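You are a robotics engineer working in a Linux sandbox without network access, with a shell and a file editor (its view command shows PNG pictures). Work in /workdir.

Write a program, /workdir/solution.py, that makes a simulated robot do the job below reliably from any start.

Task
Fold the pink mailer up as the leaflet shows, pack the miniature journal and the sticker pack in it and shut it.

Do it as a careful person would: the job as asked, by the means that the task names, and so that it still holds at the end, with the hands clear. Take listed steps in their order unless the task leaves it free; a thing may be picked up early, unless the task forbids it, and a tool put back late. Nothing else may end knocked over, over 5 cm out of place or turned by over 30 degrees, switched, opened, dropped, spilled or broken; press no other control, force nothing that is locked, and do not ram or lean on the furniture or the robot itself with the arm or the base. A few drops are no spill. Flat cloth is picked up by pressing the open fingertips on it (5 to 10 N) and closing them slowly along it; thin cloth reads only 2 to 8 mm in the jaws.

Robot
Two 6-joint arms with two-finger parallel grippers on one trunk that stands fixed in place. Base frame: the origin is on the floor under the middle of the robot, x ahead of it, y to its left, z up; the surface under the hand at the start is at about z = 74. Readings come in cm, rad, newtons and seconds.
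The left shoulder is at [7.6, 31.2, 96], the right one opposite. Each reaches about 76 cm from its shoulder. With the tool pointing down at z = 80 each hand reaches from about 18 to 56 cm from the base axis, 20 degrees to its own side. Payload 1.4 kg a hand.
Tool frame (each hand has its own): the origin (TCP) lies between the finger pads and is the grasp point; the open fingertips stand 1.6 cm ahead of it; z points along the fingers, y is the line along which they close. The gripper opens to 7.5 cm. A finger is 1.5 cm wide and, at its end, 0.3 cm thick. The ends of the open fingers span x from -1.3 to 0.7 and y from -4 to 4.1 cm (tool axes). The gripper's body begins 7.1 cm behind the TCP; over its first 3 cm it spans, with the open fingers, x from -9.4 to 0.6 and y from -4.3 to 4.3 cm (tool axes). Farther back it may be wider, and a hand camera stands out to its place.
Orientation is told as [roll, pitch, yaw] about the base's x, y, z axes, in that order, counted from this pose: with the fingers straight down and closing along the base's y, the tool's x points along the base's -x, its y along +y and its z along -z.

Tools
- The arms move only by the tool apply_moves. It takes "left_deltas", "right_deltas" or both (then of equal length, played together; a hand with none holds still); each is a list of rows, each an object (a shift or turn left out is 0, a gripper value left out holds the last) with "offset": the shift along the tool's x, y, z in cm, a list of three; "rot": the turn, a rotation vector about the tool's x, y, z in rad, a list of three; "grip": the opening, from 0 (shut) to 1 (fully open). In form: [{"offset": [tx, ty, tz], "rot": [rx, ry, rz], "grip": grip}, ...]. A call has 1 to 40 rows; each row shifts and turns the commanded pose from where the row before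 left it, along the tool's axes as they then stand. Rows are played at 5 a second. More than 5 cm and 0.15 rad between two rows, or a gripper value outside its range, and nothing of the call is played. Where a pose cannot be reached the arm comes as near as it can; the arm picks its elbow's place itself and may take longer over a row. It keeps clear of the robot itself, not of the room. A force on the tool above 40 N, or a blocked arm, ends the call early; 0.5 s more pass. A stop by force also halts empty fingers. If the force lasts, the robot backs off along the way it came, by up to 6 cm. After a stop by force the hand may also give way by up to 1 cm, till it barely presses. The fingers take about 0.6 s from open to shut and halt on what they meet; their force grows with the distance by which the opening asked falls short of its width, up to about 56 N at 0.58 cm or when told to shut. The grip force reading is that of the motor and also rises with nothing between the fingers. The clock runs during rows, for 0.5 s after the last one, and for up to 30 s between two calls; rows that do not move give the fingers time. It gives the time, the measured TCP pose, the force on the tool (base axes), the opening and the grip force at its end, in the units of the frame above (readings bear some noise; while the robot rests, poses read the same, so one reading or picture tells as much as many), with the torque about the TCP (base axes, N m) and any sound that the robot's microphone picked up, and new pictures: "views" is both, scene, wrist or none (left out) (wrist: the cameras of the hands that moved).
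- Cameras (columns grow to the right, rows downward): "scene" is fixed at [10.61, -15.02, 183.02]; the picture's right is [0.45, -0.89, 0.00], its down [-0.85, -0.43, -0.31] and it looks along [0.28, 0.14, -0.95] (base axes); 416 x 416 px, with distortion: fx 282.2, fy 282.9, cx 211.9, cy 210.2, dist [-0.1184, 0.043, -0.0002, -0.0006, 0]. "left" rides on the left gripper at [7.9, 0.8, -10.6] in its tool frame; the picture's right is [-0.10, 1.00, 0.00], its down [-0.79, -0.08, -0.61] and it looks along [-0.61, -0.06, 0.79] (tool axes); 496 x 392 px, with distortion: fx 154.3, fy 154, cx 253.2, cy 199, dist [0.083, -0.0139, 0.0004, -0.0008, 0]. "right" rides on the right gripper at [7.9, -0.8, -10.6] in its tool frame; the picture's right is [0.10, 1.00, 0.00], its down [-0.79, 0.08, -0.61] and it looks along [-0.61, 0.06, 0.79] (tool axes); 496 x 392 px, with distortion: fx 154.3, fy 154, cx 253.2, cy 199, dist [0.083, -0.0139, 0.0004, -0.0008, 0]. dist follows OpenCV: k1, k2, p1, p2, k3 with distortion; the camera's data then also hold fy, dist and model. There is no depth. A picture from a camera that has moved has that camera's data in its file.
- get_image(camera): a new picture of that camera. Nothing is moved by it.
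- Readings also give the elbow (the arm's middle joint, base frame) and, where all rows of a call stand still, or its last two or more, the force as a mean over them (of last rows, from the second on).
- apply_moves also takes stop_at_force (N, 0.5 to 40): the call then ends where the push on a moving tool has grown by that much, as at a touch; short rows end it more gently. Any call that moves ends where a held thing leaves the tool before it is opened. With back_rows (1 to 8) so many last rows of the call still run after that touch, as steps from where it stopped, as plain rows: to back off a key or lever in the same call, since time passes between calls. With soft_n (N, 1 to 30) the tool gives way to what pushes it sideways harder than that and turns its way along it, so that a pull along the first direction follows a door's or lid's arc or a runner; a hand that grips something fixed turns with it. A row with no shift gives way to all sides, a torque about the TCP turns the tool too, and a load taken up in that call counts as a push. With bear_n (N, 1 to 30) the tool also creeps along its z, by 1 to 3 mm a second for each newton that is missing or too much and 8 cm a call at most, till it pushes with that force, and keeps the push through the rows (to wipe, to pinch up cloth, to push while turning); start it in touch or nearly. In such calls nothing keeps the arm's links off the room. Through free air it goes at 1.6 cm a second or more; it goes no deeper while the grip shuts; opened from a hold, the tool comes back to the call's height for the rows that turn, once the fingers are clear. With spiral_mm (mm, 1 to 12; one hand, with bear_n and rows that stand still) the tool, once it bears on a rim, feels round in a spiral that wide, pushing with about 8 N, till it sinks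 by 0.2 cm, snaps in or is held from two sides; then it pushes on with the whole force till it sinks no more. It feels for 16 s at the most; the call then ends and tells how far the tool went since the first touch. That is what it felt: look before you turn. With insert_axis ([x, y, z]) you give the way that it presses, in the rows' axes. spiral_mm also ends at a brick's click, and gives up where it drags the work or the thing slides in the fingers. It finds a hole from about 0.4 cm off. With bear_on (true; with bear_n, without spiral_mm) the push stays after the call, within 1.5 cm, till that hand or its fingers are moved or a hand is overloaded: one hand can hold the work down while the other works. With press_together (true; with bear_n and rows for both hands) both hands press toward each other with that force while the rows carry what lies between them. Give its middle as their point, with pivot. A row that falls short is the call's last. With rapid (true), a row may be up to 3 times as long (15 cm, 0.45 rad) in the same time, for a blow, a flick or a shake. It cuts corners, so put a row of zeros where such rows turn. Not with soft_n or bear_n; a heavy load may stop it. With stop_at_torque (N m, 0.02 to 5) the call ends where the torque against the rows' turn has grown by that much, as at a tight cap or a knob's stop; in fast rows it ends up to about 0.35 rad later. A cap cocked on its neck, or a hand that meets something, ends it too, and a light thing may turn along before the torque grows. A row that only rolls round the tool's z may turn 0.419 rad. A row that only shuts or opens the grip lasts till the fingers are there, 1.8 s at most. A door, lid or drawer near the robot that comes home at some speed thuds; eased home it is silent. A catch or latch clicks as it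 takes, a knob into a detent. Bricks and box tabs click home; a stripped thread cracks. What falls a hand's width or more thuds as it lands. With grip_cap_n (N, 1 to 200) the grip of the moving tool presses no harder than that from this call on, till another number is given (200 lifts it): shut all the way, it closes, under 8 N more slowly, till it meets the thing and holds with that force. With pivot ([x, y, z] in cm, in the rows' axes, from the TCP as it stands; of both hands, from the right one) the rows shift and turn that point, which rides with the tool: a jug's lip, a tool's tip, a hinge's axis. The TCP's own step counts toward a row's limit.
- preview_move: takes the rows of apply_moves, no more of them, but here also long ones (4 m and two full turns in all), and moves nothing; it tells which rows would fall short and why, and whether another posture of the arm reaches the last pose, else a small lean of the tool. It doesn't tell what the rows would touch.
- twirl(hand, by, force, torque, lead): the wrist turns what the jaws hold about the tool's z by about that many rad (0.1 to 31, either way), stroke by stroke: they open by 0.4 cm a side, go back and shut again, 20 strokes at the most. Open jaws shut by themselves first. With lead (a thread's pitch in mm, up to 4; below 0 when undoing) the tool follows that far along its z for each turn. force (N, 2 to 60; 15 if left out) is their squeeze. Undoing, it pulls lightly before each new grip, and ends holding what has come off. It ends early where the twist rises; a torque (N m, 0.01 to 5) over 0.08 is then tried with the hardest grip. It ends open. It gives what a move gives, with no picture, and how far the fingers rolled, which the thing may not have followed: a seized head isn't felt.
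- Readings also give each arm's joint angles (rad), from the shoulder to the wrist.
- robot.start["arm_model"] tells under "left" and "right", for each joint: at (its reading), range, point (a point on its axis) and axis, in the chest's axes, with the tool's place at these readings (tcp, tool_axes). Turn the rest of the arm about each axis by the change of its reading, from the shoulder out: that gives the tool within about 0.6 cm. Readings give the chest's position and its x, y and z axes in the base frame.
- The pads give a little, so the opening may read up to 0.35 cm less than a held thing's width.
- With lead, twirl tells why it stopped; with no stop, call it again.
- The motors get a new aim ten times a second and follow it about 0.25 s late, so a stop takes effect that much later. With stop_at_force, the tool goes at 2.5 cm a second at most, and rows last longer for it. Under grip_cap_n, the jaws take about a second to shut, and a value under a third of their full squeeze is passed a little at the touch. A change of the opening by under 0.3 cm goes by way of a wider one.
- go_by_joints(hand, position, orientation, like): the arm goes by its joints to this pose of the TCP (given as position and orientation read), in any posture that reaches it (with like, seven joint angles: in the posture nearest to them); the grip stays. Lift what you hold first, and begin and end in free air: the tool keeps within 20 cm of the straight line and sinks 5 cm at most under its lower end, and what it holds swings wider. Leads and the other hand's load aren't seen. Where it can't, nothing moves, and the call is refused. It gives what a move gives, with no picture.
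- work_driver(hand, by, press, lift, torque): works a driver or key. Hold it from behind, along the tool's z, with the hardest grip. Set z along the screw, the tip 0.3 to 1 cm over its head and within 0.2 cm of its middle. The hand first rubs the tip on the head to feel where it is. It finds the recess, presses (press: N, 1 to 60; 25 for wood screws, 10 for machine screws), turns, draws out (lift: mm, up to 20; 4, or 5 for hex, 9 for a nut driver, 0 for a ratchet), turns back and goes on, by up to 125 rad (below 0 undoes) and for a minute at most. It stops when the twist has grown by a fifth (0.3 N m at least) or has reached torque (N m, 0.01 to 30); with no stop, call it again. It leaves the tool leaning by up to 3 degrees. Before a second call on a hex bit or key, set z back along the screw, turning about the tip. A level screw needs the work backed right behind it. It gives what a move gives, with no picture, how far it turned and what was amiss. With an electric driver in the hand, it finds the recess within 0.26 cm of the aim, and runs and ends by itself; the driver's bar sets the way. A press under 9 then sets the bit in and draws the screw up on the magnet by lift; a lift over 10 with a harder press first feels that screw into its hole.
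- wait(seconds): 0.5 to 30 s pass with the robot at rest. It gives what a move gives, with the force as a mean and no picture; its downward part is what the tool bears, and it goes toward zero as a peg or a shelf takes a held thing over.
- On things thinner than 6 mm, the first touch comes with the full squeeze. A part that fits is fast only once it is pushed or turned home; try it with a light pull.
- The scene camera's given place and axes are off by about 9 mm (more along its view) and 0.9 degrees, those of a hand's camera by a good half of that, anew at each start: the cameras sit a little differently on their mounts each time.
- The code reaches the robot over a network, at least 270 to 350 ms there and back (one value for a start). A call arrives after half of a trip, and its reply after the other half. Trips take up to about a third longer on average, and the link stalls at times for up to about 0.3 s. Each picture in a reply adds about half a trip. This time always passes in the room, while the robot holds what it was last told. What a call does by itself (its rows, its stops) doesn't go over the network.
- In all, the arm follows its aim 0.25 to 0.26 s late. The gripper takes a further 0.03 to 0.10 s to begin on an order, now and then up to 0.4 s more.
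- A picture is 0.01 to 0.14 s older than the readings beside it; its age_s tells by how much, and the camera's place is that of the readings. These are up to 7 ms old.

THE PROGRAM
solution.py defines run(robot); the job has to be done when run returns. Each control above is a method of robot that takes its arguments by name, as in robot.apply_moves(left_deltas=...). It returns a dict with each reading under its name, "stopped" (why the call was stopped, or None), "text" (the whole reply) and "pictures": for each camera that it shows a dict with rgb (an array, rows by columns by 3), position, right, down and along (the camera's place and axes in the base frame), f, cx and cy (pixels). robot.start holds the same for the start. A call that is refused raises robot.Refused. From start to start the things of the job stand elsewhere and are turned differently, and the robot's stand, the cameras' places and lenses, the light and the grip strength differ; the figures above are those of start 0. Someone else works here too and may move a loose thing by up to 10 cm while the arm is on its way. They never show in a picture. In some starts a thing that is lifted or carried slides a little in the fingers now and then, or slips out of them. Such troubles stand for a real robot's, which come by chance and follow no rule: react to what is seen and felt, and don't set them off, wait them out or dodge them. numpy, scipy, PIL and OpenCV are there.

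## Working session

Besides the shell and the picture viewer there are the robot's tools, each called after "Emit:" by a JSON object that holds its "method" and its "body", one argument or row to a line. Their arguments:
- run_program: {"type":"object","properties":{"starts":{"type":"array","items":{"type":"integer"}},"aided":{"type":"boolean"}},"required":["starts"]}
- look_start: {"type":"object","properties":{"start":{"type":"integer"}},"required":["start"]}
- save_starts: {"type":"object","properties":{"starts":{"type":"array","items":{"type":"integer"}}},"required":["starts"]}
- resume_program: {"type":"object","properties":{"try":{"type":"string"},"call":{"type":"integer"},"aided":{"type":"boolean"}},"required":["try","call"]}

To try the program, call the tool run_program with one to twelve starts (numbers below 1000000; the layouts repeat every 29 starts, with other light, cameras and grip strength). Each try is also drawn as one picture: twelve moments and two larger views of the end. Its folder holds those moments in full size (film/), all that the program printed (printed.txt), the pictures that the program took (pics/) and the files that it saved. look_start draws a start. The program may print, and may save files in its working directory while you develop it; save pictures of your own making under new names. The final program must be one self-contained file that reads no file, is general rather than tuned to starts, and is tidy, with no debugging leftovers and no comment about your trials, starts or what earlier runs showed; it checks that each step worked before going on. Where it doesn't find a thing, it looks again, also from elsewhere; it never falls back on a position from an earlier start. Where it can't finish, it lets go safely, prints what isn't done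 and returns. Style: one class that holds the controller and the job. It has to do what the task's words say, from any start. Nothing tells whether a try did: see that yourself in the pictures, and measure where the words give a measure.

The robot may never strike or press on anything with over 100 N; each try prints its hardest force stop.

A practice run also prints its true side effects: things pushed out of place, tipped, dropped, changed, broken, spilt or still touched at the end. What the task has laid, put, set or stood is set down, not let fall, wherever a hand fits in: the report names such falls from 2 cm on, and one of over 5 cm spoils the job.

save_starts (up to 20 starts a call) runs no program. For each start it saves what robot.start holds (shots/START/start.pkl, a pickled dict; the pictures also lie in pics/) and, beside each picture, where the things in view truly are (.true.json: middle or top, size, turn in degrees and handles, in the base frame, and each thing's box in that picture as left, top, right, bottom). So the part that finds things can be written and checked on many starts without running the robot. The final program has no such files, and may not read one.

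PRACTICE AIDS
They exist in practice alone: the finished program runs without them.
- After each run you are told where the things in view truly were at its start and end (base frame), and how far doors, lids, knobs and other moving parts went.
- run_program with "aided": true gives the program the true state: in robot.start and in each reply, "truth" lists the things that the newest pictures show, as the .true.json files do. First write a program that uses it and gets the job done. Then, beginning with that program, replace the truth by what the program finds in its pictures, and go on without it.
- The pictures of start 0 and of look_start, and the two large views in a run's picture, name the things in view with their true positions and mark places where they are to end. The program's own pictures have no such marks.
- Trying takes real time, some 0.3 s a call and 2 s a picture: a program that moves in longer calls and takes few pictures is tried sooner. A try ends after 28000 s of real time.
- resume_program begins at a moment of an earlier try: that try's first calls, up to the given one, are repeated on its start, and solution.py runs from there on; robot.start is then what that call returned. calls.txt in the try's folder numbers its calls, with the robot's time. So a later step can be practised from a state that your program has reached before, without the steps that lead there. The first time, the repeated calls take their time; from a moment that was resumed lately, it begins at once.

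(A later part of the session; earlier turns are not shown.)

```bash
cd /workdir; dev/L
```

```text
/workdir/runs/058_start1
[212]  TRUE ([40.9, 0.0, 74.1], -91.0, 0) F=84 lid=6 Lfe=81 Lbe=75 Lt=16 Lw=18 Rfe=77 Rbe=73 Rw=8
[216]  r at [9.63 0.52 1.74] err [0.13 0.02 0.03] felt [-0.2 -0.1 -0.1] w 0.21 57.6
[216]  TRUE ([41.3, 0.0, 74.2], -92.0, 0) F=83 B=81 Lfe=81 Lbe=75 Lt=16 Lw=18 Rfe=88 Rbe=88 Rw=8
[217]  r at [9.69 0.46 1.65] err [ 0.19 -0.05 -0.05] felt [-0.3  0.  -8.1] w 0.21 56.4
[217]  TRUE ([41.3, 0.0, 74.1], -92.0, 0) F=83 B=81 Lfe=81 Lbe=75 Lt=16 Lw=18 Rfe=89 Rbe=89 Rw=8
[217] CK two t 575.1 real 13
[220] 2 l at [-15.26  -1.35   9.18] err [-0.06  0.15  0.07] felt [ 1.3  0.1 -0.5] w 0.0 41.5
[220]  TRUE ([41.3, 0.0, 74.2], -92.0, 0) F=83 Lfe=81 Lbe=79 Lo=48 Lt=29 Li=6 Lw=18 Rfe=90 Rbe=90 Rw=8
[221] 4 l at [-9.23 -1.52  8.68] err [ 0.43 -0.02  0.52] felt [ 0.5  0.5 -2.2] w 5.82 0.2
[221]  TRUE ([41.3, 0.0, 74.1], -92.0, 0) F=83 Lfe=90 Lbe=90 Lo=90 Lt=30 Li=7 Lw=18 Rfe=90 Rbe=90 Rw=8
[221] CK mid t 586.5 real 30
[222]  r at [9.56 0.18 1.57] err [ 0.06 -0.09 -0.13] felt [-0.2  0.2 -8.2] w 0.25 17.3
[222]  TRUE ([41.3, 0.0, 74.1], -92.0, 0) F=83 Lfe=90 Lbe=90 Lo=90 Lt=30 Li=7 Lw=18 Rfe=90 Rbe=90 Rw=8
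[223] 1.5 r at [ 9.81 -0.23  0.63] err [ 0.31 -0.73 -0.87] felt [  0.1  -0.2 -11.5] w 0.27 14.7
[223]  TRUE ([41.3, 0.0, 74.1], -92.0, 0) F=84 Lfe=89 Lbe=90 Lo=89 Lt=30 Li=8 Rfe=89 Rbe=89 Rw=8
[224] 1.2 r at [ 9.91 -0.38  0.46] err [ 0.4  -0.89 -0.75] felt [ -0.3   0.9 -19.1] w 0.29 15.1
[224]  TRUE ([41.3, 0.0, 74.1], -92.0, 0) F=85 Lfe=89 Lbe=90 Lo=89 Lt=30 Li=8 Rfe=89 Rbe=89 Rw=8
[225] 0.9 r at [10.13 -0.79 -0.08] err [ 0.63 -1.3  -0.98] felt [ -0.4   1.4 -23.2] w 0.27 15.4
[225]  TRUE ([41.3, 0.0, 74.1], -92.0, 0) F=85 Lfe=89 Lbe=90 Lo=89 Lt=30 Li=8 Rfe=89 Rbe=89 Rw=8
[228] 6 l at [-7.69 -1.5   5.1 ] err [ 0.14  0.   -0.02] felt [-0.4 -0.2 -2. ] w 5.84 0.8
[228]  TRUE ([41.3, 0.0, 74.1], -92.0, 0) F=85 Lfe=89 Lbe=90 Lo=88 Lt=78 Li=22 Lw=5 Rfe=89 Rbe=89 Rw=8
[229] 8 l at [-7.89 -1.4   3.69] err [0.12 0.1  0.17] felt [ 0.   0.4 -3.4] w 4.64 0.8
[229]  TRUE ([41.3, 0.0, 74.1], -92.0, 0) F=85 B=91 Lfe=89 Lbe=90 Lo=88 Lt=79 Li=49 Lw=5 Rfe=89 Rbe=89
[230] 10 l at [-8.9  -1.26  2.52] err [-0.06  0.24  0.48] felt [ 0.8  1.  -4.3] w 2.46 1.7
[230]  TRUE ([41.3, 0.0, 74.1], -92.0, 0) F=85 Lfe=89 Lbe=90 Lo=88 Lt=77 Li=83 Lw=5 Rfe=89 Rbe=89 Rw=8
[231] TEXT stopped in row 2 (left hand): the held thing left the tool; the commanded pose is now the measured one
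[232] 11 l at [-9.53 -1.61  1.53] err [-0.21 -0.11 -0.15] felt [ 0.4  0.1 -0.1] w 2.73 0.3
[232]  TRUE ([41.4, 0.1, 74.1], -92.0, 0) F=85 B=91 Lfe=90 Lbe=90 Lo=90 Lt=70 Li=106 Rfe=89 Rbe=89 Rw=8
[232] CK tent t 606.1 real 65
[233] 1.0 l at [-9.65 -1.6   1.35] err [-0.17 -0.1  -0.05] felt [ 0.6  0.7 -5.2] w 1.05 4.1
[233]  TRUE ([41.4, 0.1, 74.1], -92.0, 0) F=85 B=91 Lfe=90 Lbe=90 Lo=90 Lt=69 Li=109 Rfe=89 Rbe=89 Rw=8
[234] 0.8 l at [-9.72 -1.61  1.35] err [-0.24 -0.11  0.45] felt [ 1.2  2.3 -9.1] w 0.88 22.4
[234]  TRUE ([41.4, 0.1, 74.1], -92.0, 0) F=85 B=91 Lfe=90 Lbe=90 Lo=90 Lt=69 Li=111 Rfe=89 Rbe=89 Rw=8
[235]  l at [-9.69 -1.67  1.28] err [-0.21 -0.17  0.38] felt [ 1.2  2.3 -8.9] w 0.88 22.2
[235]  TRUE ([41.4, 0.1, 74.1], -92.0, 0) F=85 B=91 Lfe=90 Lbe=90 Lo=90 Lt=70 Li=111 Rfe=89 Rbe=89 Rw=8
[236]  TRUE ([41.4, 0.1, 74.1], -92.0, 0) F=85 B=91 Lfe=90 Lbe=90 Lo=90 Lt=68 Li=100 Rfe=89 Rbe=89 Rw=8
[236] CK sq t 616.6 real 79
[236] END t 616.6 real 79
```

```bash
cd /workdir; ls; ls dev; wc -l dev/*.py; cat dev/core.py
```

```text
dev
pics
runs
shots
solution.py
start0
view
C
L
V
__pycache__
an1.py
an2.py
an3.py
an4.py
cal1.pkl
cal1.py
cal2.py
cal3.py
core.py
dbg.py
ex.py
fing.py
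fing2.py
geom.py
job.py
lib0.py
mont.py
mosaic.pkl
mosaic.py
off.py
plan.py
rebuild.py
showmos.py
summ.py
tops.py
   19 dev/an1.py
   16 dev/an2.py
    7 dev/an3.py
    8 dev/an4.py
   47 dev/cal1.py
   27 dev/cal2.py
   43 dev/cal3.py
  586 dev/core.py
   66 dev/dbg.py
   33 dev/ex.py
   20 dev/fing.py
   33 dev/fing2.py
   22 dev/geom.py
  232 dev/job.py
   65 dev/lib0.py
   16 dev/mont.py
   41 dev/mosaic.py
   62 dev/off.py
   60 dev/plan.py
   20 dev/rebuild.py
    9 dev/showmos.py
   11 dev/summ.py
   12 dev/tops.py
 1455 total
"""Folds the pink roll-end mailer, packs the journal and the sticker pack, and shuts it.

Lengths are in cm. The mailer's frame has its origin on the table under the middle of the
floor panel, x towards its right wall, y towards its lid and z up. A hand's pose is the
pair (place of the shut fingertips, rotation of the tool).
"""
import re
from collections import namedtuple

import cv2
import numpy as np
from scipy.optimize import least_squares
from scipy.spatial.transform import Rotation

HANDS = ("left", "right")
JOINTS = [0, 1, 3, 4, 5, 6]
TIP = np.array([0.1, 0.0, 1.6])
FULL_OPENING = 7.5
FINGER_OUTLINE = np.array([[0.65, 0.165, 1.6], [0.69, 0.627, -1.07], [0.76, 2.24, -5.0]]) - TIP
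JOINT_DRAG = np.array([0.0065, 0.006, 0.005, 0.014, 0.014, 0.016])
JOINT_DRAG_PER_LOAD = np.array([0, 0.0021, 0.003, 0.005, 0, 0])
JOINT_BIAS_PER_LOAD = np.array([0, -0.0003, -0.00055, -0.006, -0.01, 0])
JOINT_SCATTER = np.array([0.003, 0.006, 0.005, 0.009, 0.007, 0.008])
JOINT_STIFFNESS = np.array([80, 80, 80, 10, 10, 10])
CARD = 0.17

# A waypoint: the fingertips' place, the tool's rotation, the opening, and the force to exert there.
Stop = namedtuple("Stop", "place axes opening force", defaults=(None, np.zeros(3)))

# An arm's error terms: joint zeros, sag, play, and a small twist at each joint and at the tool.
ARM_PRIOR = np.r_[[0] * 6, 0, 0, 0, 0.008, 0.015, 0, -0.002, -0.001, -0.001, -0.002, -0.003, -0.004, [0] * 42]
ARM_SPREAD = np.r_[0.012, 0.015, 0.015, 0.04, 0.04, 0.04, 0, 0.002, 0.002, 0.008, 0.008, 0, [0.0015] * 3, [0.0025] * 3,
                   ([0.1] * 3 + [0.004] * 3) * 6, [0.25] * 3, [0.01] * 3]
ARM = {"left": slice(0, 60), "right": slice(60, 120)}
BOX, FOLDS, SLACK = slice(120, 126), slice(126, 142), slice(142, 148)


def blank_panels():
    """The die-cut: each panel's parent, hinge point, hinge axis and outline when flat."""
    def both(half):
        return half + [(-x, y) for x, y in half[::-1]]

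    def mirrored(points, sx, sy=1):
        return [(sx * x, sy * y) for x, y in points][::sx * sy]

    ear = [(9.48, 6.2), (14.65, 6.2), (15.03, 6.6), (15.03, 10.05), (12.6, 11.4), (9.48, 11.62)]
    outer = [(9.82, -5.95), (15.72, -6.03), (15.72, 6.03), (9.82, 5.95)]
    top = [(15.72, -5.62), (16.4, -5.62), (16.4, 5.62), (15.72, 5.62)]
    inner = [(16.4, -5.6), (22.15, -5.33), (22.15, -4.2), (22.45, -4.0), (22.45, -2.2), (22.15, -2.0),
             (22.15, 2.0), (22.45, 2.2), (22.45, 4.0), (22.15, 4.2), (22.15, 5.33), (16.4, 5.6)]
    wing = [(8.7, 12.1), (9.6, 12.2), (10.5, 12.65), (11.5, 13.55), (12.6, 15.0), (13.8, 16.95), (13.8, 20.95),
            (8.7, 22.7)]
    panels = {
        "floor": (None, (0, 0), (1, 0), both([(9.82, -5.9), (9.82, 5.9)])),
        "front": ("floor", (0, -5.9), (-1, 0),
                  both([(0.45, -10.8), (0.9, -11.15), (1.12, -11.8), (9.48, -11.8), (9.48, -5.9)])),
        "back": ("floor", (0, 5.9), (1, 0), both([(9.48, 5.9), (9.48, 11.8)])),
        "lid": ("back", (0, 11.8), (1, 0), both([(8.7, 11.8), (8.7, 23.25)])),
        "tuck": ("lid", (0, 23.25), (1, 0), both([(8.33, 23.25), (8.33, 27.0), (8.0, 27.95), (7.35, 28.55), (6.4, 28.8)])),
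    }
    for side, s in (("left", -1), ("right", 1)):
        panels[side + " front ear"] = ("front", (s * 9.48, 0), (0, -s), mirrored(ear, s, -1))
        panels[side + " back ear"] = ("back", (s * 9.48, 0), (0, -s), mirrored(ear, s))
        panels[side + " outer"] = ("floor", (s * 9.82, 0), (0, -s), mirrored(outer, s))
        panels[side + " top"] = (side + " outer", (s * 15.72, 0), (0, -s), mirrored(top, s))
        panels[side + " inner"] = (side + " top", (s * 16.4, 0), (0, -s), mirrored(inner, s))
        panels[side + " wing"] = ("lid", (s * 8.7, 0), (0, -s), mirrored(wing, s))
    return {name: (parent, np.array([*point, 0.1]), np.array([*axis, 0.0]), np.array(outline))
            for name, (parent, point, axis, outline) in panels.items()}


PANELS = blank_panels()
NAMES = list(PANELS)


def turn(vector):
    return cv2.Rodrigues(np.asarray(vector, float))[0]


def turn_of(matrix):
    return Rotation.from_matrix(matrix).as_rotvec()


def unit(v):
    v = np.asarray(v, float)
    return v / (np.linalg.norm(v, axis=-1, keepdims=True) + 1e-12)


def tool_axes(fingers, camera_side):
    """The tool's rotation with its fingers along one direction and its camera towards another."""
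    z = unit(fingers)
    y = unit(np.cross(z, camera_side))
    return np.column_stack([np.cross(y, z), y, z])


def project(picture, camera, points):
    """Pixels of points for a camera pose (place, rotation), and which of them are in the picture."""
    local = (points - camera[0]) @ camera[1]
    depth = np.maximum(local[..., 2], 0.3)
    x, y = local[..., 0] / depth, local[..., 1] / depth
    seen = (local[..., 2] > 1) & (x * x + y * y < 3.6)
    r2 = np.minimum(x * x + y * y, 3.6)
    k1, k2, p1, p2, k3 = picture.get("dist", np.zeros(5))
    radial = 1 + r2 * (k1 + r2 * (k2 + r2 * k3))
    u = picture["f"] * (x * radial + 2 * p1 * x * y + p2 * (r2 + 2 * x * x)) + picture["cx"]
    v = picture.get("fy", picture["f"]) * (y * radial + p1 * (r2 + 2 * y * y) + 2 * p2 * x * y) + picture["cy"]
    rows, columns = picture["rgb"].shape[:2]
    return np.stack([u, v], -1), seen & (u > 3) & (v > 3) & (u < columns - 4) & (v < rows - 4)


def sample(image, pixels):
    grid = np.atleast_3d(pixels.reshape(-1, pixels.shape[-2], 2)).astype(np.float32)
    values = cv2.remap(np.asarray(image, np.float32), grid, None, cv2.INTER_LINEAR, borderMode=cv2.BORDER_REPLICATE)
    return values.reshape(pixels.shape[:-1] + image.shape[2:])


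def chroma(rgb):
    logs = np.log(np.asarray(rgb, np.float32) + 4)
    return np.stack([logs[..., 0] - logs[..., 1], logs[..., 2] - logs[..., 1]], -1)


class Trouble(Exception):
    """A step that did not work."""


class Core:
    def __init__(self, robot):
        self.robot = robot
        self.now = robot.start
        self.chain = {hand: self.read_chain(hand) for hand in HANDS}
        self.state = np.r_[ARM_PRIOR, ARM_PRIOR, 42, 0, 74, 0, 0, -np.pi / 2, np.zeros(22)]
        self.cov = np.diag(np.r_[ARM_SPREAD, ARM_SPREAD, 3, 3, 0.5, 0.002, 0.002, 0.2, np.zeros(22)] ** 2)
        self.aim = {hand: self.joints(hand) for hand in HANDS}
        self.sent = {hand: self.forward(hand, self.aim[hand])[:2] for hand in HANDS}
        self.heading = {hand: np.zeros(6) for hand in HANDS}
        self.trim = {hand: np.zeros(6) for hand in HANDS}
        self.force = {hand: np.zeros(3) for hand in HANDS}
        self.behind = {hand: False for hand in HANDS}
        self.servo = {hand: np.tile([1.0, 0], (6, 1)) for hand in HANDS}
        self.servo_cov = {hand: np.tile(np.diag([0.15, 0.004]) ** 2, (6, 1, 1)) for hand in HANDS}
        self.opening = {hand: FULL_OPENING for hand in HANDS}
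        self.pink = {camera: np.array([0.33, 0.09]) for camera in (*HANDS, "scene")}
        self.told_mount = {hand: self.given_mount(hand) for hand in HANDS}
        self.mount = dict(self.told_mount)
        self.sounds, self.carrying = [], False
        self.build_blank()

    # ---------------------------------------------------------------- arm model

    def read_chain(self, hand):
        model, chest = self.robot.start["arm_model"][hand], np.array(self.now["chest position"])
        axes = Rotation.from_matrix(np.array(model["tool_axes"]).T).as_matrix()
        return dict(at=np.array(model["at"])[JOINTS], range=np.array(model["range"])[JOINTS],
                    point=np.array(model["point"])[JOINTS] + chest, axis=unit(np.array(model["axis"])[JOINTS]),
                    tip=np.array(model["tcp"]) + chest + axes @ TIP, axes=axes)

    def forward(self, hand, q, twists=None):
        """Fingertip place, tool rotation, Jacobian and link frames at joint angles q."""
        chain = self.chain[hand]
        R, t, frames = np.eye(3), np.zeros(3), []
        for i, point in enumerate([*chain["point"], chain["tip"]]):
            step = turn(chain["axis"][i] * (q[i] - chain["at"][i])) if i < 6 else np.eye(3)
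            frames.append((R @ point + t, R))
            if twists is not None:
                step, t = turn(twists[i, 3:]) @ step, t + R @ twists[i, :3]
            t, R = t + R @ (point - step @ point), R @ step
        tip = R @ chain["tip"] + t
        axes = np.array([frame[1] @ axis for frame, axis in zip(frames, chain["axis"])])
        levers = tip - np.array([frame[0] for frame in frames[:6]])
        return tip, R @ chain["axes"], np.vstack([np.cross(axes, levers).T, axes.T]), frames

    def gravity(self, hand, q):
        """The torque (N m) that the links' weight puts on each joint."""
        tip, R, jacobian, frames = self.forward(hand, q)
        at = np.array([frame[0] for frame in frames[:6]])
        masses = np.array([0, 1.47, 0.98, 0.47, 0.4, 0.6])
        middles = np.array([at[0], (at[1] + at[2]) / 2, (at[2] + at[3]) / 2, 0.3 * at[3] + 0.7 * at[4], at[5],
                            tip + R @ [-4.5, 0, -11.6]])
        moments = np.cumsum((masses[:, None] * middles)[::-1], 0)[::-1] - np.cumsum(masses[::-1])[::-1, None] * at
        return (np.cross(moments, [0, 0, -0.0981]) * jacobian[3:].T).sum(1)

    def true_forward(self, hand, q, terms=None, heading=None):
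        """As forward, but where the hand truly is when the motors read q."""
        terms = self.state[ARM[hand]] if terms is None else terms
        heading = self.heading[hand] if heading is None else heading
        bent = q + terms[:6] + terms[6:12] * self.gravity(hand, q) + terms[12:18] * heading
        return self.forward(hand, bent, terms[18:].reshape(7, 6))

    def solve(self, hand, pose, q, twists=None):
        q = np.array(q, float)
        for _ in range(40):
            tip, R, jacobian, _ = self.forward(hand, q, twists)
            miss = np.r_[pose[0] - tip, 20 * turn_of(pose[1] @ R.T)]
            if np.abs(miss).max() < 0.003:
                return q
            jacobian[3:] *= 20
            step = np.linalg.solve(jacobian.T @ jacobian + 0.02 * np.eye(6), jacobian.T @ miss)
            q += step / max(1, np.abs(step).max() / 0.4)
        return None

    def inverse(self, hand, pose, q=None):
        """Motor angles that truly bring the hand to a pose, or None where it is out of reach."""
        terms, limits = self.state[ARM[hand]], self.chain[hand]["range"]
        q = self.solve(hand, pose, self.aim[hand] if q is None else q, terms[18:].reshape(7, 6))
        if q is None:
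            return None
        q = q - terms[:6] - terms[6:12] * self.gravity(hand, q)
        return q if np.all((q > limits[:, 0] + 0.06) & (q < limits[:, 1] - 0.06)) else None

    def read_pose(self, hand):
        R = Rotation.from_euler("xyz", self.now[hand + "_orientation"]).as_matrix() @ np.diag([-1.0, 1, -1])
        return np.array(self.now[hand + "_position"]) + R @ TIP, R

    def joints(self, hand):
        return np.array(self.now[hand + "_joint angles"])[JOINTS]

    def where(self, hand):
        return self.true_forward(hand, self.joints(hand))[:2]

    def aimed(self, hand):
        return self.true_forward(hand, self.aim[hand], heading=np.zeros(6))[:2]

    def width(self, hand):
        return self.now[hand + "_width"]

    # ---------------------------------------------------------------- motion

    def play(self, tracks, **options):
        """Plays rows of (motor angles, opening, force) for one or both hands."""
        count, done = max(map(len, tracks.values())), 0
        while done < count or any(self.behind[hand] for hand in tracks):
            rows, first = {hand + "_deltas": [] for hand in tracks}, done
            for _ in range(40):
                if done < count or any(self.behind[hand] for hand in tracks):
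                    for hand, track in tracks.items():
                        rows[hand + "_deltas"].append(self.row(hand, *track[min(done, len(track) - 1)]))
                    done += 1
            self.now = self.robot.apply_moves(**rows, **options)
            reason = self.now["stopped"] or "".join(f"{key}: {value}" for key, value in self.now.items() if "out of reach" in key)
            if reason:
                idle = {hand: [(self.aim[hand], self.opening[hand], self.force[hand])] for hand in HANDS if hand not in tracks}
                for hand in HANDS if self.now["stopped"] else tracks:
                    self.aim[hand], self.behind[hand], self.force[hand] = self.joints(hand), False, np.zeros(3)
                    self.sent[hand] = self.forward(hand, self.aim[hand])[:2]
                if "left the tool" not in reason or self.carrying:
                    for hand in idle if self.now["stopped"] else tracks:
                        self.anchor(hand)
                    raise Trouble(f"a move ended early ({reason})")
                tracks, done = {**tracks, **idle}, min(first + int(re.search(r"row (\d+)", reason)[1]), count - 1)

    def lead(self, hand):
        """How far the motors must be told beyond their aim, against friction, weight and play."""
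        load = self.gravity(hand, self.aim[hand])
        scale, bias = self.servo[hand].T
        drag = (JOINT_DRAG + JOINT_DRAG_PER_LOAD * np.abs(load)) * scale - self.state[ARM[hand]][12:18]
        push = self.force[hand] @ self.forward(hand, self.aim[hand])[2][:3] / 100 / JOINT_STIFFNESS
        return drag * self.heading[hand] + JOINT_BIAS_PER_LOAD * load + bias + self.trim[hand] + push

    def learn_servo(self, hand):
        """Refines each joint's friction and bias by what a move through free air has left."""
        drag = (JOINT_DRAG + JOINT_DRAG_PER_LOAD * np.abs(self.gravity(hand, self.aim[hand]))) * self.heading[hand]
        for j in np.flatnonzero(np.abs(self.heading[hand]) > 0.99):
            h, cov = np.array([drag[j], 1]), self.servo_cov[hand][j] + np.diag([0, 0.0004 ** 2])
            gain = cov @ h / (h @ cov @ h + JOINT_SCATTER[j] ** 2)
            self.servo[hand][j] += gain * np.clip(self.joint_miss(hand)[j] + self.trim[hand][j], -0.015, 0.015)
            self.servo_cov[hand][j] = cov - np.outer(gain, h @ cov)

    def joint_miss(self, hand):
        return self.aim[hand] - self.state[ARM[hand]][12:18] * self.heading[hand] - self.joints(hand)

    def felt(self, hand):
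        """The force that the fingertips exert, by how far the joints give."""
< truncated lines 334-388 >
...own, step) for hand, own in stops.items()}, **options)

    def swing(self, stops, **options):
        self.play({hand: self.joint_track(hand, stop) for hand, stop in stops.items()}, **options)
        for hand in stops:
            self.learn_servo(hand)

    def grip(self, hand, opening, **options):
        self.play({hand: [(self.aim[hand], opening, self.force[hand])] * 2}, **options)

    def settle(self, *hands, tolerance=0.15):
        """Takes out what the joints' friction has left of a move."""
        for _ in range(4):
            late = {}
            for hand in hands:
                miss = self.joint_miss(hand)
                if np.linalg.norm(self.aimed(hand)[0] - self.where(hand)[0]) > tolerance:
                    back = (miss * self.heading[hand] < 0.9 * np.abs(miss)) & (np.abs(miss) > 0.004)
                    self.heading[hand] = np.where(back, np.sign(miss), self.heading[hand])
                    self.trim[hand] = np.where(back, 0, np.clip(self.trim[hand] + miss, -0.025, 0.025))
                    late[hand] = [(self.aim[hand], self.opening[hand], self.force[hand])]
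            if not late:
                return
            self.play(late)

    # ---------------------------------------------------------------- mailer model

    def build_blank(self):
        """Points along the panels' edges, and a map that tells the panel at each spot of the blank."""
        self.panel_map = np.full((920, 1000), -1, np.int8)
        points, tangents, owners = [], [], []
        for index, (_, _, _, outline) in enumerate(PANELS.values()):
            cv2.fillPoly(self.panel_map, [np.round((outline + [25, 15]) * 20).astype(np.int32)], index)
            for a, b in zip(outline, np.roll(outline, -1, 0)):
                count = int(np.linalg.norm(b - a) / 0.55)
                for i in range(count):
                    points.append([*(a + (b - a) * (i + 0.5) / count), 0.1])
                    tangents.append([*unit(b - a), 0])
                    owners.append(index)
        self.edge_points, self.edge_tangents, self.edge_owners = map(np.array, (points, tangents, owners))
        self.hangs_on = np.eye(len(NAMES), dtype=bool)
        for index, (parent, *_) in enumerate(PANELS.values()):
            if parent:
                self.hangs_on[index] |= self.hangs_on[NAMES.index(parent)]

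    def box_pose(self, state=None):
        box = (self.state if state is None else state)[BOX]
        return box[:3].copy(), turn([box[3], box[4], 0]) @ turn([0, 0, box[5]])

    def panel_poses(self, state=None):
        state = self.state if state is None else state
        poses = [self.box_pose(state)]
        for (parent, point, axis, _), angle in zip(list(PANELS.values())[1:], state[FOLDS]):
            (t, R), fold = poses[NAMES.index(parent)], turn(axis * angle)
            poses.append((t + R @ (point - fold @ point), R @ fold))
        return np.array([pose[0] for pose in poses]), np.array([pose[1] for pose in poses])

    def at(self, place, R, opening=None, force=(0, 0, 0)):
        """A hand's stop, given in the mailer's frame, in the base frame."""
        origin, axes = self.box_pose()
        return Stop(origin + axes @ place, axes @ R, opening, axes @ force)

    def in_box(self, pose):
        origin, axes = self.box_pose()
        return axes.T @ (pose[0] - origin), axes.T @ pose[1]

    def fold(self, name):
        return np.degrees(self.state[FOLDS][NAMES.index(name) - 1])

    def expect(self, name, degrees, spread):
        self.doubt(FOLDS.start + NAMES.index(name) - 1, np.radians(spread), np.radians(degrees))

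    def doubt(self, index, spread, value=None):
        """Forgets what was known of one term of the state."""
        self.cov[index, :] = self.cov[:, index] = 0
        self.cov[index, index] = spread ** 2
        if value is not None:
            self.state[index] = value

    def may_have_slid(self, distance):
        for index, spread in ((0, distance), (1, distance), (5, distance / 12)):
            self.cov[BOX.start + index, BOX.start + index] += spread ** 2

    def first_hit(self, poses, eye, rays):
        """The panel that each ray meets first (-1 for none), and at what multiple of the ray."""
        nearest, panel = np.full(len(rays), np.inf), np.full(len(rays), -1)
        for index, (t, R) in enumerate(zip(*poses)):
            start, along = (eye - t) @ R - [0, 0, 0.1], rays @ R
            reach = -start[2] / np.where(np.abs(along[:, 2]) < 1e-9, 1e-9, along[:, 2])
            cell = np.clip((start[:2] + reach[:, None] * along[:, :2] + [25, 15]) * 20 + 0.5, 0, [999, 919]).astype(int)
            hit = (self.panel_map[cell[:, 1], cell[:, 0]] == index) & (reach > 0) & (reach < nearest)
            nearest[hit], panel[hit] = reach[hit], index
        return panel, nearest

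    # ---------------------------------------------------------------- cameras

    def given_mount(self, hand):
        picture, (tip, R) = self.now["pictures"][hand], self.read_pose(hand)
        place, axes = self.given_camera(picture)
        return R.T @ (place - tip), R.T @ axes

    @staticmethod
    def given_camera(picture):
        axes = np.column_stack([picture["right"], picture["down"], picture["along"]])
        return np.array(picture["position"]), Rotation.from_matrix(axes).as_matrix()

    def snap(self, hand):
        """A picture from a hand's camera, with the arm's posture."""
        picture = dict(self.robot.get_image(camera=hand)["pictures"][hand])
        place, axes = self.given_camera(picture)
        R = axes @ self.told_mount[hand][1].T
        q = self.solve(hand, (place - R @ self.told_mount[hand][0], R), self.joints(hand))
        picture.update(hand=hand, q=self.joints(hand) if q is None else q, heading=self.heading[hand].copy(), width=self.width(hand))
        return picture

    def camera(self, picture, state=None):
        state, hand = self.state if state is None else state, picture["hand"]
        tip, R, _, _ = self.true_forward(hand, picture["q"], state[ARM[hand]], picture["heading"])
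        tip, R = tip + state[SLACK][:3], turn(state[SLACK][3:]) @ R
        return tip + R @ self.mount[hand][0], R @ self.mount[hand][1]

    def pinkness(self, rgb, camera):
        off = (chroma(rgb) - self.pink[camera]) / [0.2, 0.24]
        return np.clip(1.5 - 1.25 * np.linalg.norm(off, axis=-1), 0, 1)

    @staticmethod
    def edge_normals(picture, camera, points, tangents, outward):
        pixels, seen = project(picture, camera, points)
        along = project(picture, camera, points + 0.02 * tangents)[0] - pixels
        out = project(picture, camera, points + 0.02 * outward)[0] - pixels
        normals = unit(along[:, ::-1] * [1, -1])
        return pixels, normals * np.sign((normals * out).sum(1))[:, None], seen

    def finger_edges(self, width):
        points, tangents, outward = [], [], []
        for side in (1, -1):
            for a, b in zip(FINGER_OUTLINE, FINGER_OUTLINE[1:]):
                for share in np.linspace(0.12, 0.88, 10):
                    points.append((a + (b - a) * share + [0, width / 2, 0]) * [1, side, 1])
                    tangents.append(unit(b - a) * [1, side, 1])
                    outward.append([0, side, 0])
        if width < 0.1:
            points, tangents, outward = points + [FINGER_OUTLINE[0] * [1, 0, 1]] * 3, tangents + [[0, 1, 0]] * 3, outward + [[0, 0, 1]] * 3
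        return np.array(points), np.array(tangents), np.array(outward)

    def fit_mount(self, hand, pictures):
        """Places a hand's camera by where its pictures show the fingers."""
        place, axes = self.mount[hand]
        edges = [self.finger_edges(picture["width"]) for picture in pictures]
        reds = [np.log(cv2.GaussianBlur(picture["rgb"][..., 0].astype(np.float32), (0, 0), 0.7) + 10) for picture in pictures]
        shifts = np.mgrid[-1:1.01:0.125, -1.5:1.51:0.125, -3:3.01:0.25].reshape(3, -1).T @ axes.T
        score = 0
        for picture, red, edge in zip(pictures, reds, edges):
            normals = self.edge_normals(picture, (place, axes), *edge)[1]
            pixels = project(picture, (place, axes), edge[0] - shifts[:, None])[0]
            score += np.minimum(sample(red, pixels + 1.5 * normals) - sample(red, pixels - 1.5 * normals), 0.7).sum(1)
        x = np.r_[shifts[np.argmax(score)], 0, 0, 0]

        def mounted(x):
            return turn(0.006 * x[3:]) @ (place + x[:3]), turn(0.006 * x[3:]) @ axes

        def misses(x):
            return np.concatenate([((project(picture, mounted(x), points)[0] - found) * normals).sum(1)
                                   for picture, points, found, normals in matches] + [x[3:]])

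        for _ in range(3):
            matches, offsets = [], np.arange(-3, 3.1, 0.5)
            for picture, edge in zip(pictures, edges):
                pixels, normals, _ = self.edge_normals(picture, mounted(x), *edge)
                profile = sample(picture["rgb"][..., 0], pixels[:, None] + offsets[:, None] * normals[:, None])
                rise = np.maximum(np.diff(profile, axis=1), 0) ** 2
                found = pixels + normals * (rise @ (offsets[:-1] + 0.25) / (rise.sum(1) + 1e-6))[:, None]
                clear = profile[:, -1] - profile[:, 0] > 15
                matches.append((picture, edge[0][clear], found[clear], normals[clear]))
            x = least_squares(misses, x, loss="cauchy", f_scale=0.4).x
        self.mount[hand] = mounted(x)
        return np.median(np.abs(misses(x)))

    # ---------------------------------------------------------------- tracking the mailer

    def edge_geometry(self, state, eye):
        """The edge points as the outline of card of some thickness, with their tangents and outward directions."""
        poses = self.panel_poses(state)
        t, R = poses[0][self.edge_owners], poses[1][self.edge_owners]
        points = np.einsum("nij,nj->ni", R, self.edge_points) + t
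        tangents = np.einsum("nij,nj->ni", R, self.edge_tangents)
        outward = unit(np.cross(tangents, points - eye))
        outward *= np.sign((outward * np.cross(tangents, R[:, :, 2])).sum(1))[:, None]
        points += outward * np.abs((outward * R[:, :, 2]).sum(1))[:, None] * CARD / 2
        return poses, points, tangents, outward

    def match_edges(self, picture, state, reach):
        """Finds, within reach pixels of where the model puts it, the outline of the card."""
        camera = self.camera(picture, state)
        poses, points, tangents, outward = self.edge_geometry(state, camera[0])
        pixels, normals, seen = self.edge_normals(picture, camera, points, tangents, outward)
        rays = points - camera[0]
        pixel = np.linalg.norm(rays, axis=1, keepdims=True) / picture["f"]
        for gap in (1.0, 3.5):
            seen &= self.first_hit(poses, camera[0], rays + gap * pixel * outward)[0] < 0
        seen &= self.first_hit(poses, camera[0], rays - (CARD / 2 + 2 * pixel) * outward)[0] >= 0
        index = np.flatnonzero(seen)
        if len(index) == 0:
            return index, pixels[index], normals[index], index
        offsets = np.arange(-reach - 3, reach + 3.01, 0.5)
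        colours = sample(picture["rgb"], pixels[index, None] + offsets[:, None] * normals[index, None])
        pink = self.pinkness(colours, picture["hand"])
        drop = (pink[:, :-12] + pink[:, 2:-10] + pink[:, 4:-8] - pink[:, 8:-4] - pink[:, 10:-2] - pink[:, 12:]) / 3
        best, each = np.argmax(drop - 0.25 * np.abs(offsets[6:-6]) / reach, 1), np.arange(len(index))
        window = colours[each[:, None], best[:, None] + np.arange(13)]
        inside, outside = window[:, :2].mean(1), window[:, -2:].mean(1)
        hidden = (np.abs(chroma(outside)).max(1) < 0.22) & (outside[:, 0] < 0.55 * inside[:, 0])
        contrast = inside - outside * ((inside * outside).sum(1) / ((outside ** 2).sum(1) + 1))[:, None]
        share = ((window - outside[:, None]) * contrast[:, None]).sum(2) / (((inside - outside) * contrast).sum(1)[:, None] + 1e-3)
        found = pixels[index] + normals[index] * (offsets[best] + 0.5 * np.clip(share, -0.2, 1.2).sum(1) - 0.25)[:, None]
        good = (drop[each, best] > 0.45) & ~hidden
        return index[good], found[good], normals[index][good], index

    def edge_jacobian(self, picture, state, index, normals):
        """Pixels of the edge points, and how they move along their normals with each term of the state."""
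        hand, camera = picture["hand"], self.camera(picture, state)
        poses, points, _, _ = self.edge_geometry(state, camera[0])
        points = points[index]
        pixels = project(picture, camera, points)[0]
        pull = np.column_stack([((project(picture, camera, points + 0.01 * axis)[0] - pixels) * normals).sum(1) * 100
                                for axis in np.eye(3)])
        H = np.zeros((len(index), len(state)))
        H[:, BOX] = np.hstack([pull, np.cross(points - poses[0][0], pull)])
        for k, (_, point, axis, _) in enumerate(PANELS.values()):
            if k:
                swing = np.cross(poses[1][k] @ axis, points - poses[0][k] - poses[1][k] @ point)
                H[:, FOLDS.start + k - 1] = (swing * pull).sum(1) * self.hangs_on[self.edge_owners[index], k]
        tip, _, jacobian, frames = self.true_forward(hand, picture["q"], state[ARM[hand]], picture["heading"])
        H[:, SLACK] = -np.hstack([pull, np.cross(points - tip, pull)])
        twists = [np.block([[R, np.cross(R.T, tip - point).T], [np.zeros((3, 3)), R]]) for point, R in frames]
        H[:, ARM[hand]] = H[:, SLACK] @ np.hstack([jacobian, jacobian * self.gravity(hand, picture["q"]),
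                                                   jacobian * picture["heading"], *twists])
        return pixels, H

    def track(self, picture, reaches=(12, 7, 4, 3), need=0.4):
        """Refines arms, mailer and folds by one picture; tells what share of the outline was where it should be."""
        for index, spread in zip(range(SLACK.start, SLACK.stop), [0.07] * 3 + [0.003] * 3):
            self.doubt(index, spread, 0)
        state, identity = self.state.copy(), np.eye(len(self.state))
        for reach in reaches:
            index, found, normals, sought = self.match_edges(picture, state, reach)
            if len(index) < 12:
                return 0.0
            for scale in (reach, reach / 2, reach / 4):
                pixels, H = self.edge_jacobian(picture, state, index, normals)
                miss = ((found - pixels) * normals).sum(1)
                weighted = H.T / (1 + (miss / scale) ** 2) / max(1.2, reach / 3) ** 2
                cov = np.linalg.solve(identity + self.cov @ weighted @ H, self.cov)
                state = self.state + cov @ weighted @ (miss + H @ (state - self.state))
        share = np.sum(np.abs(miss) < 1.5) / len(sought)
        picture.update(state=state.copy(), found=found[np.abs(miss) < 1.5])
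        if share > need:
            self.state, self.cov = state, (cov + cov.T) / 2
            self.state[SLACK] = 0
        return share
```

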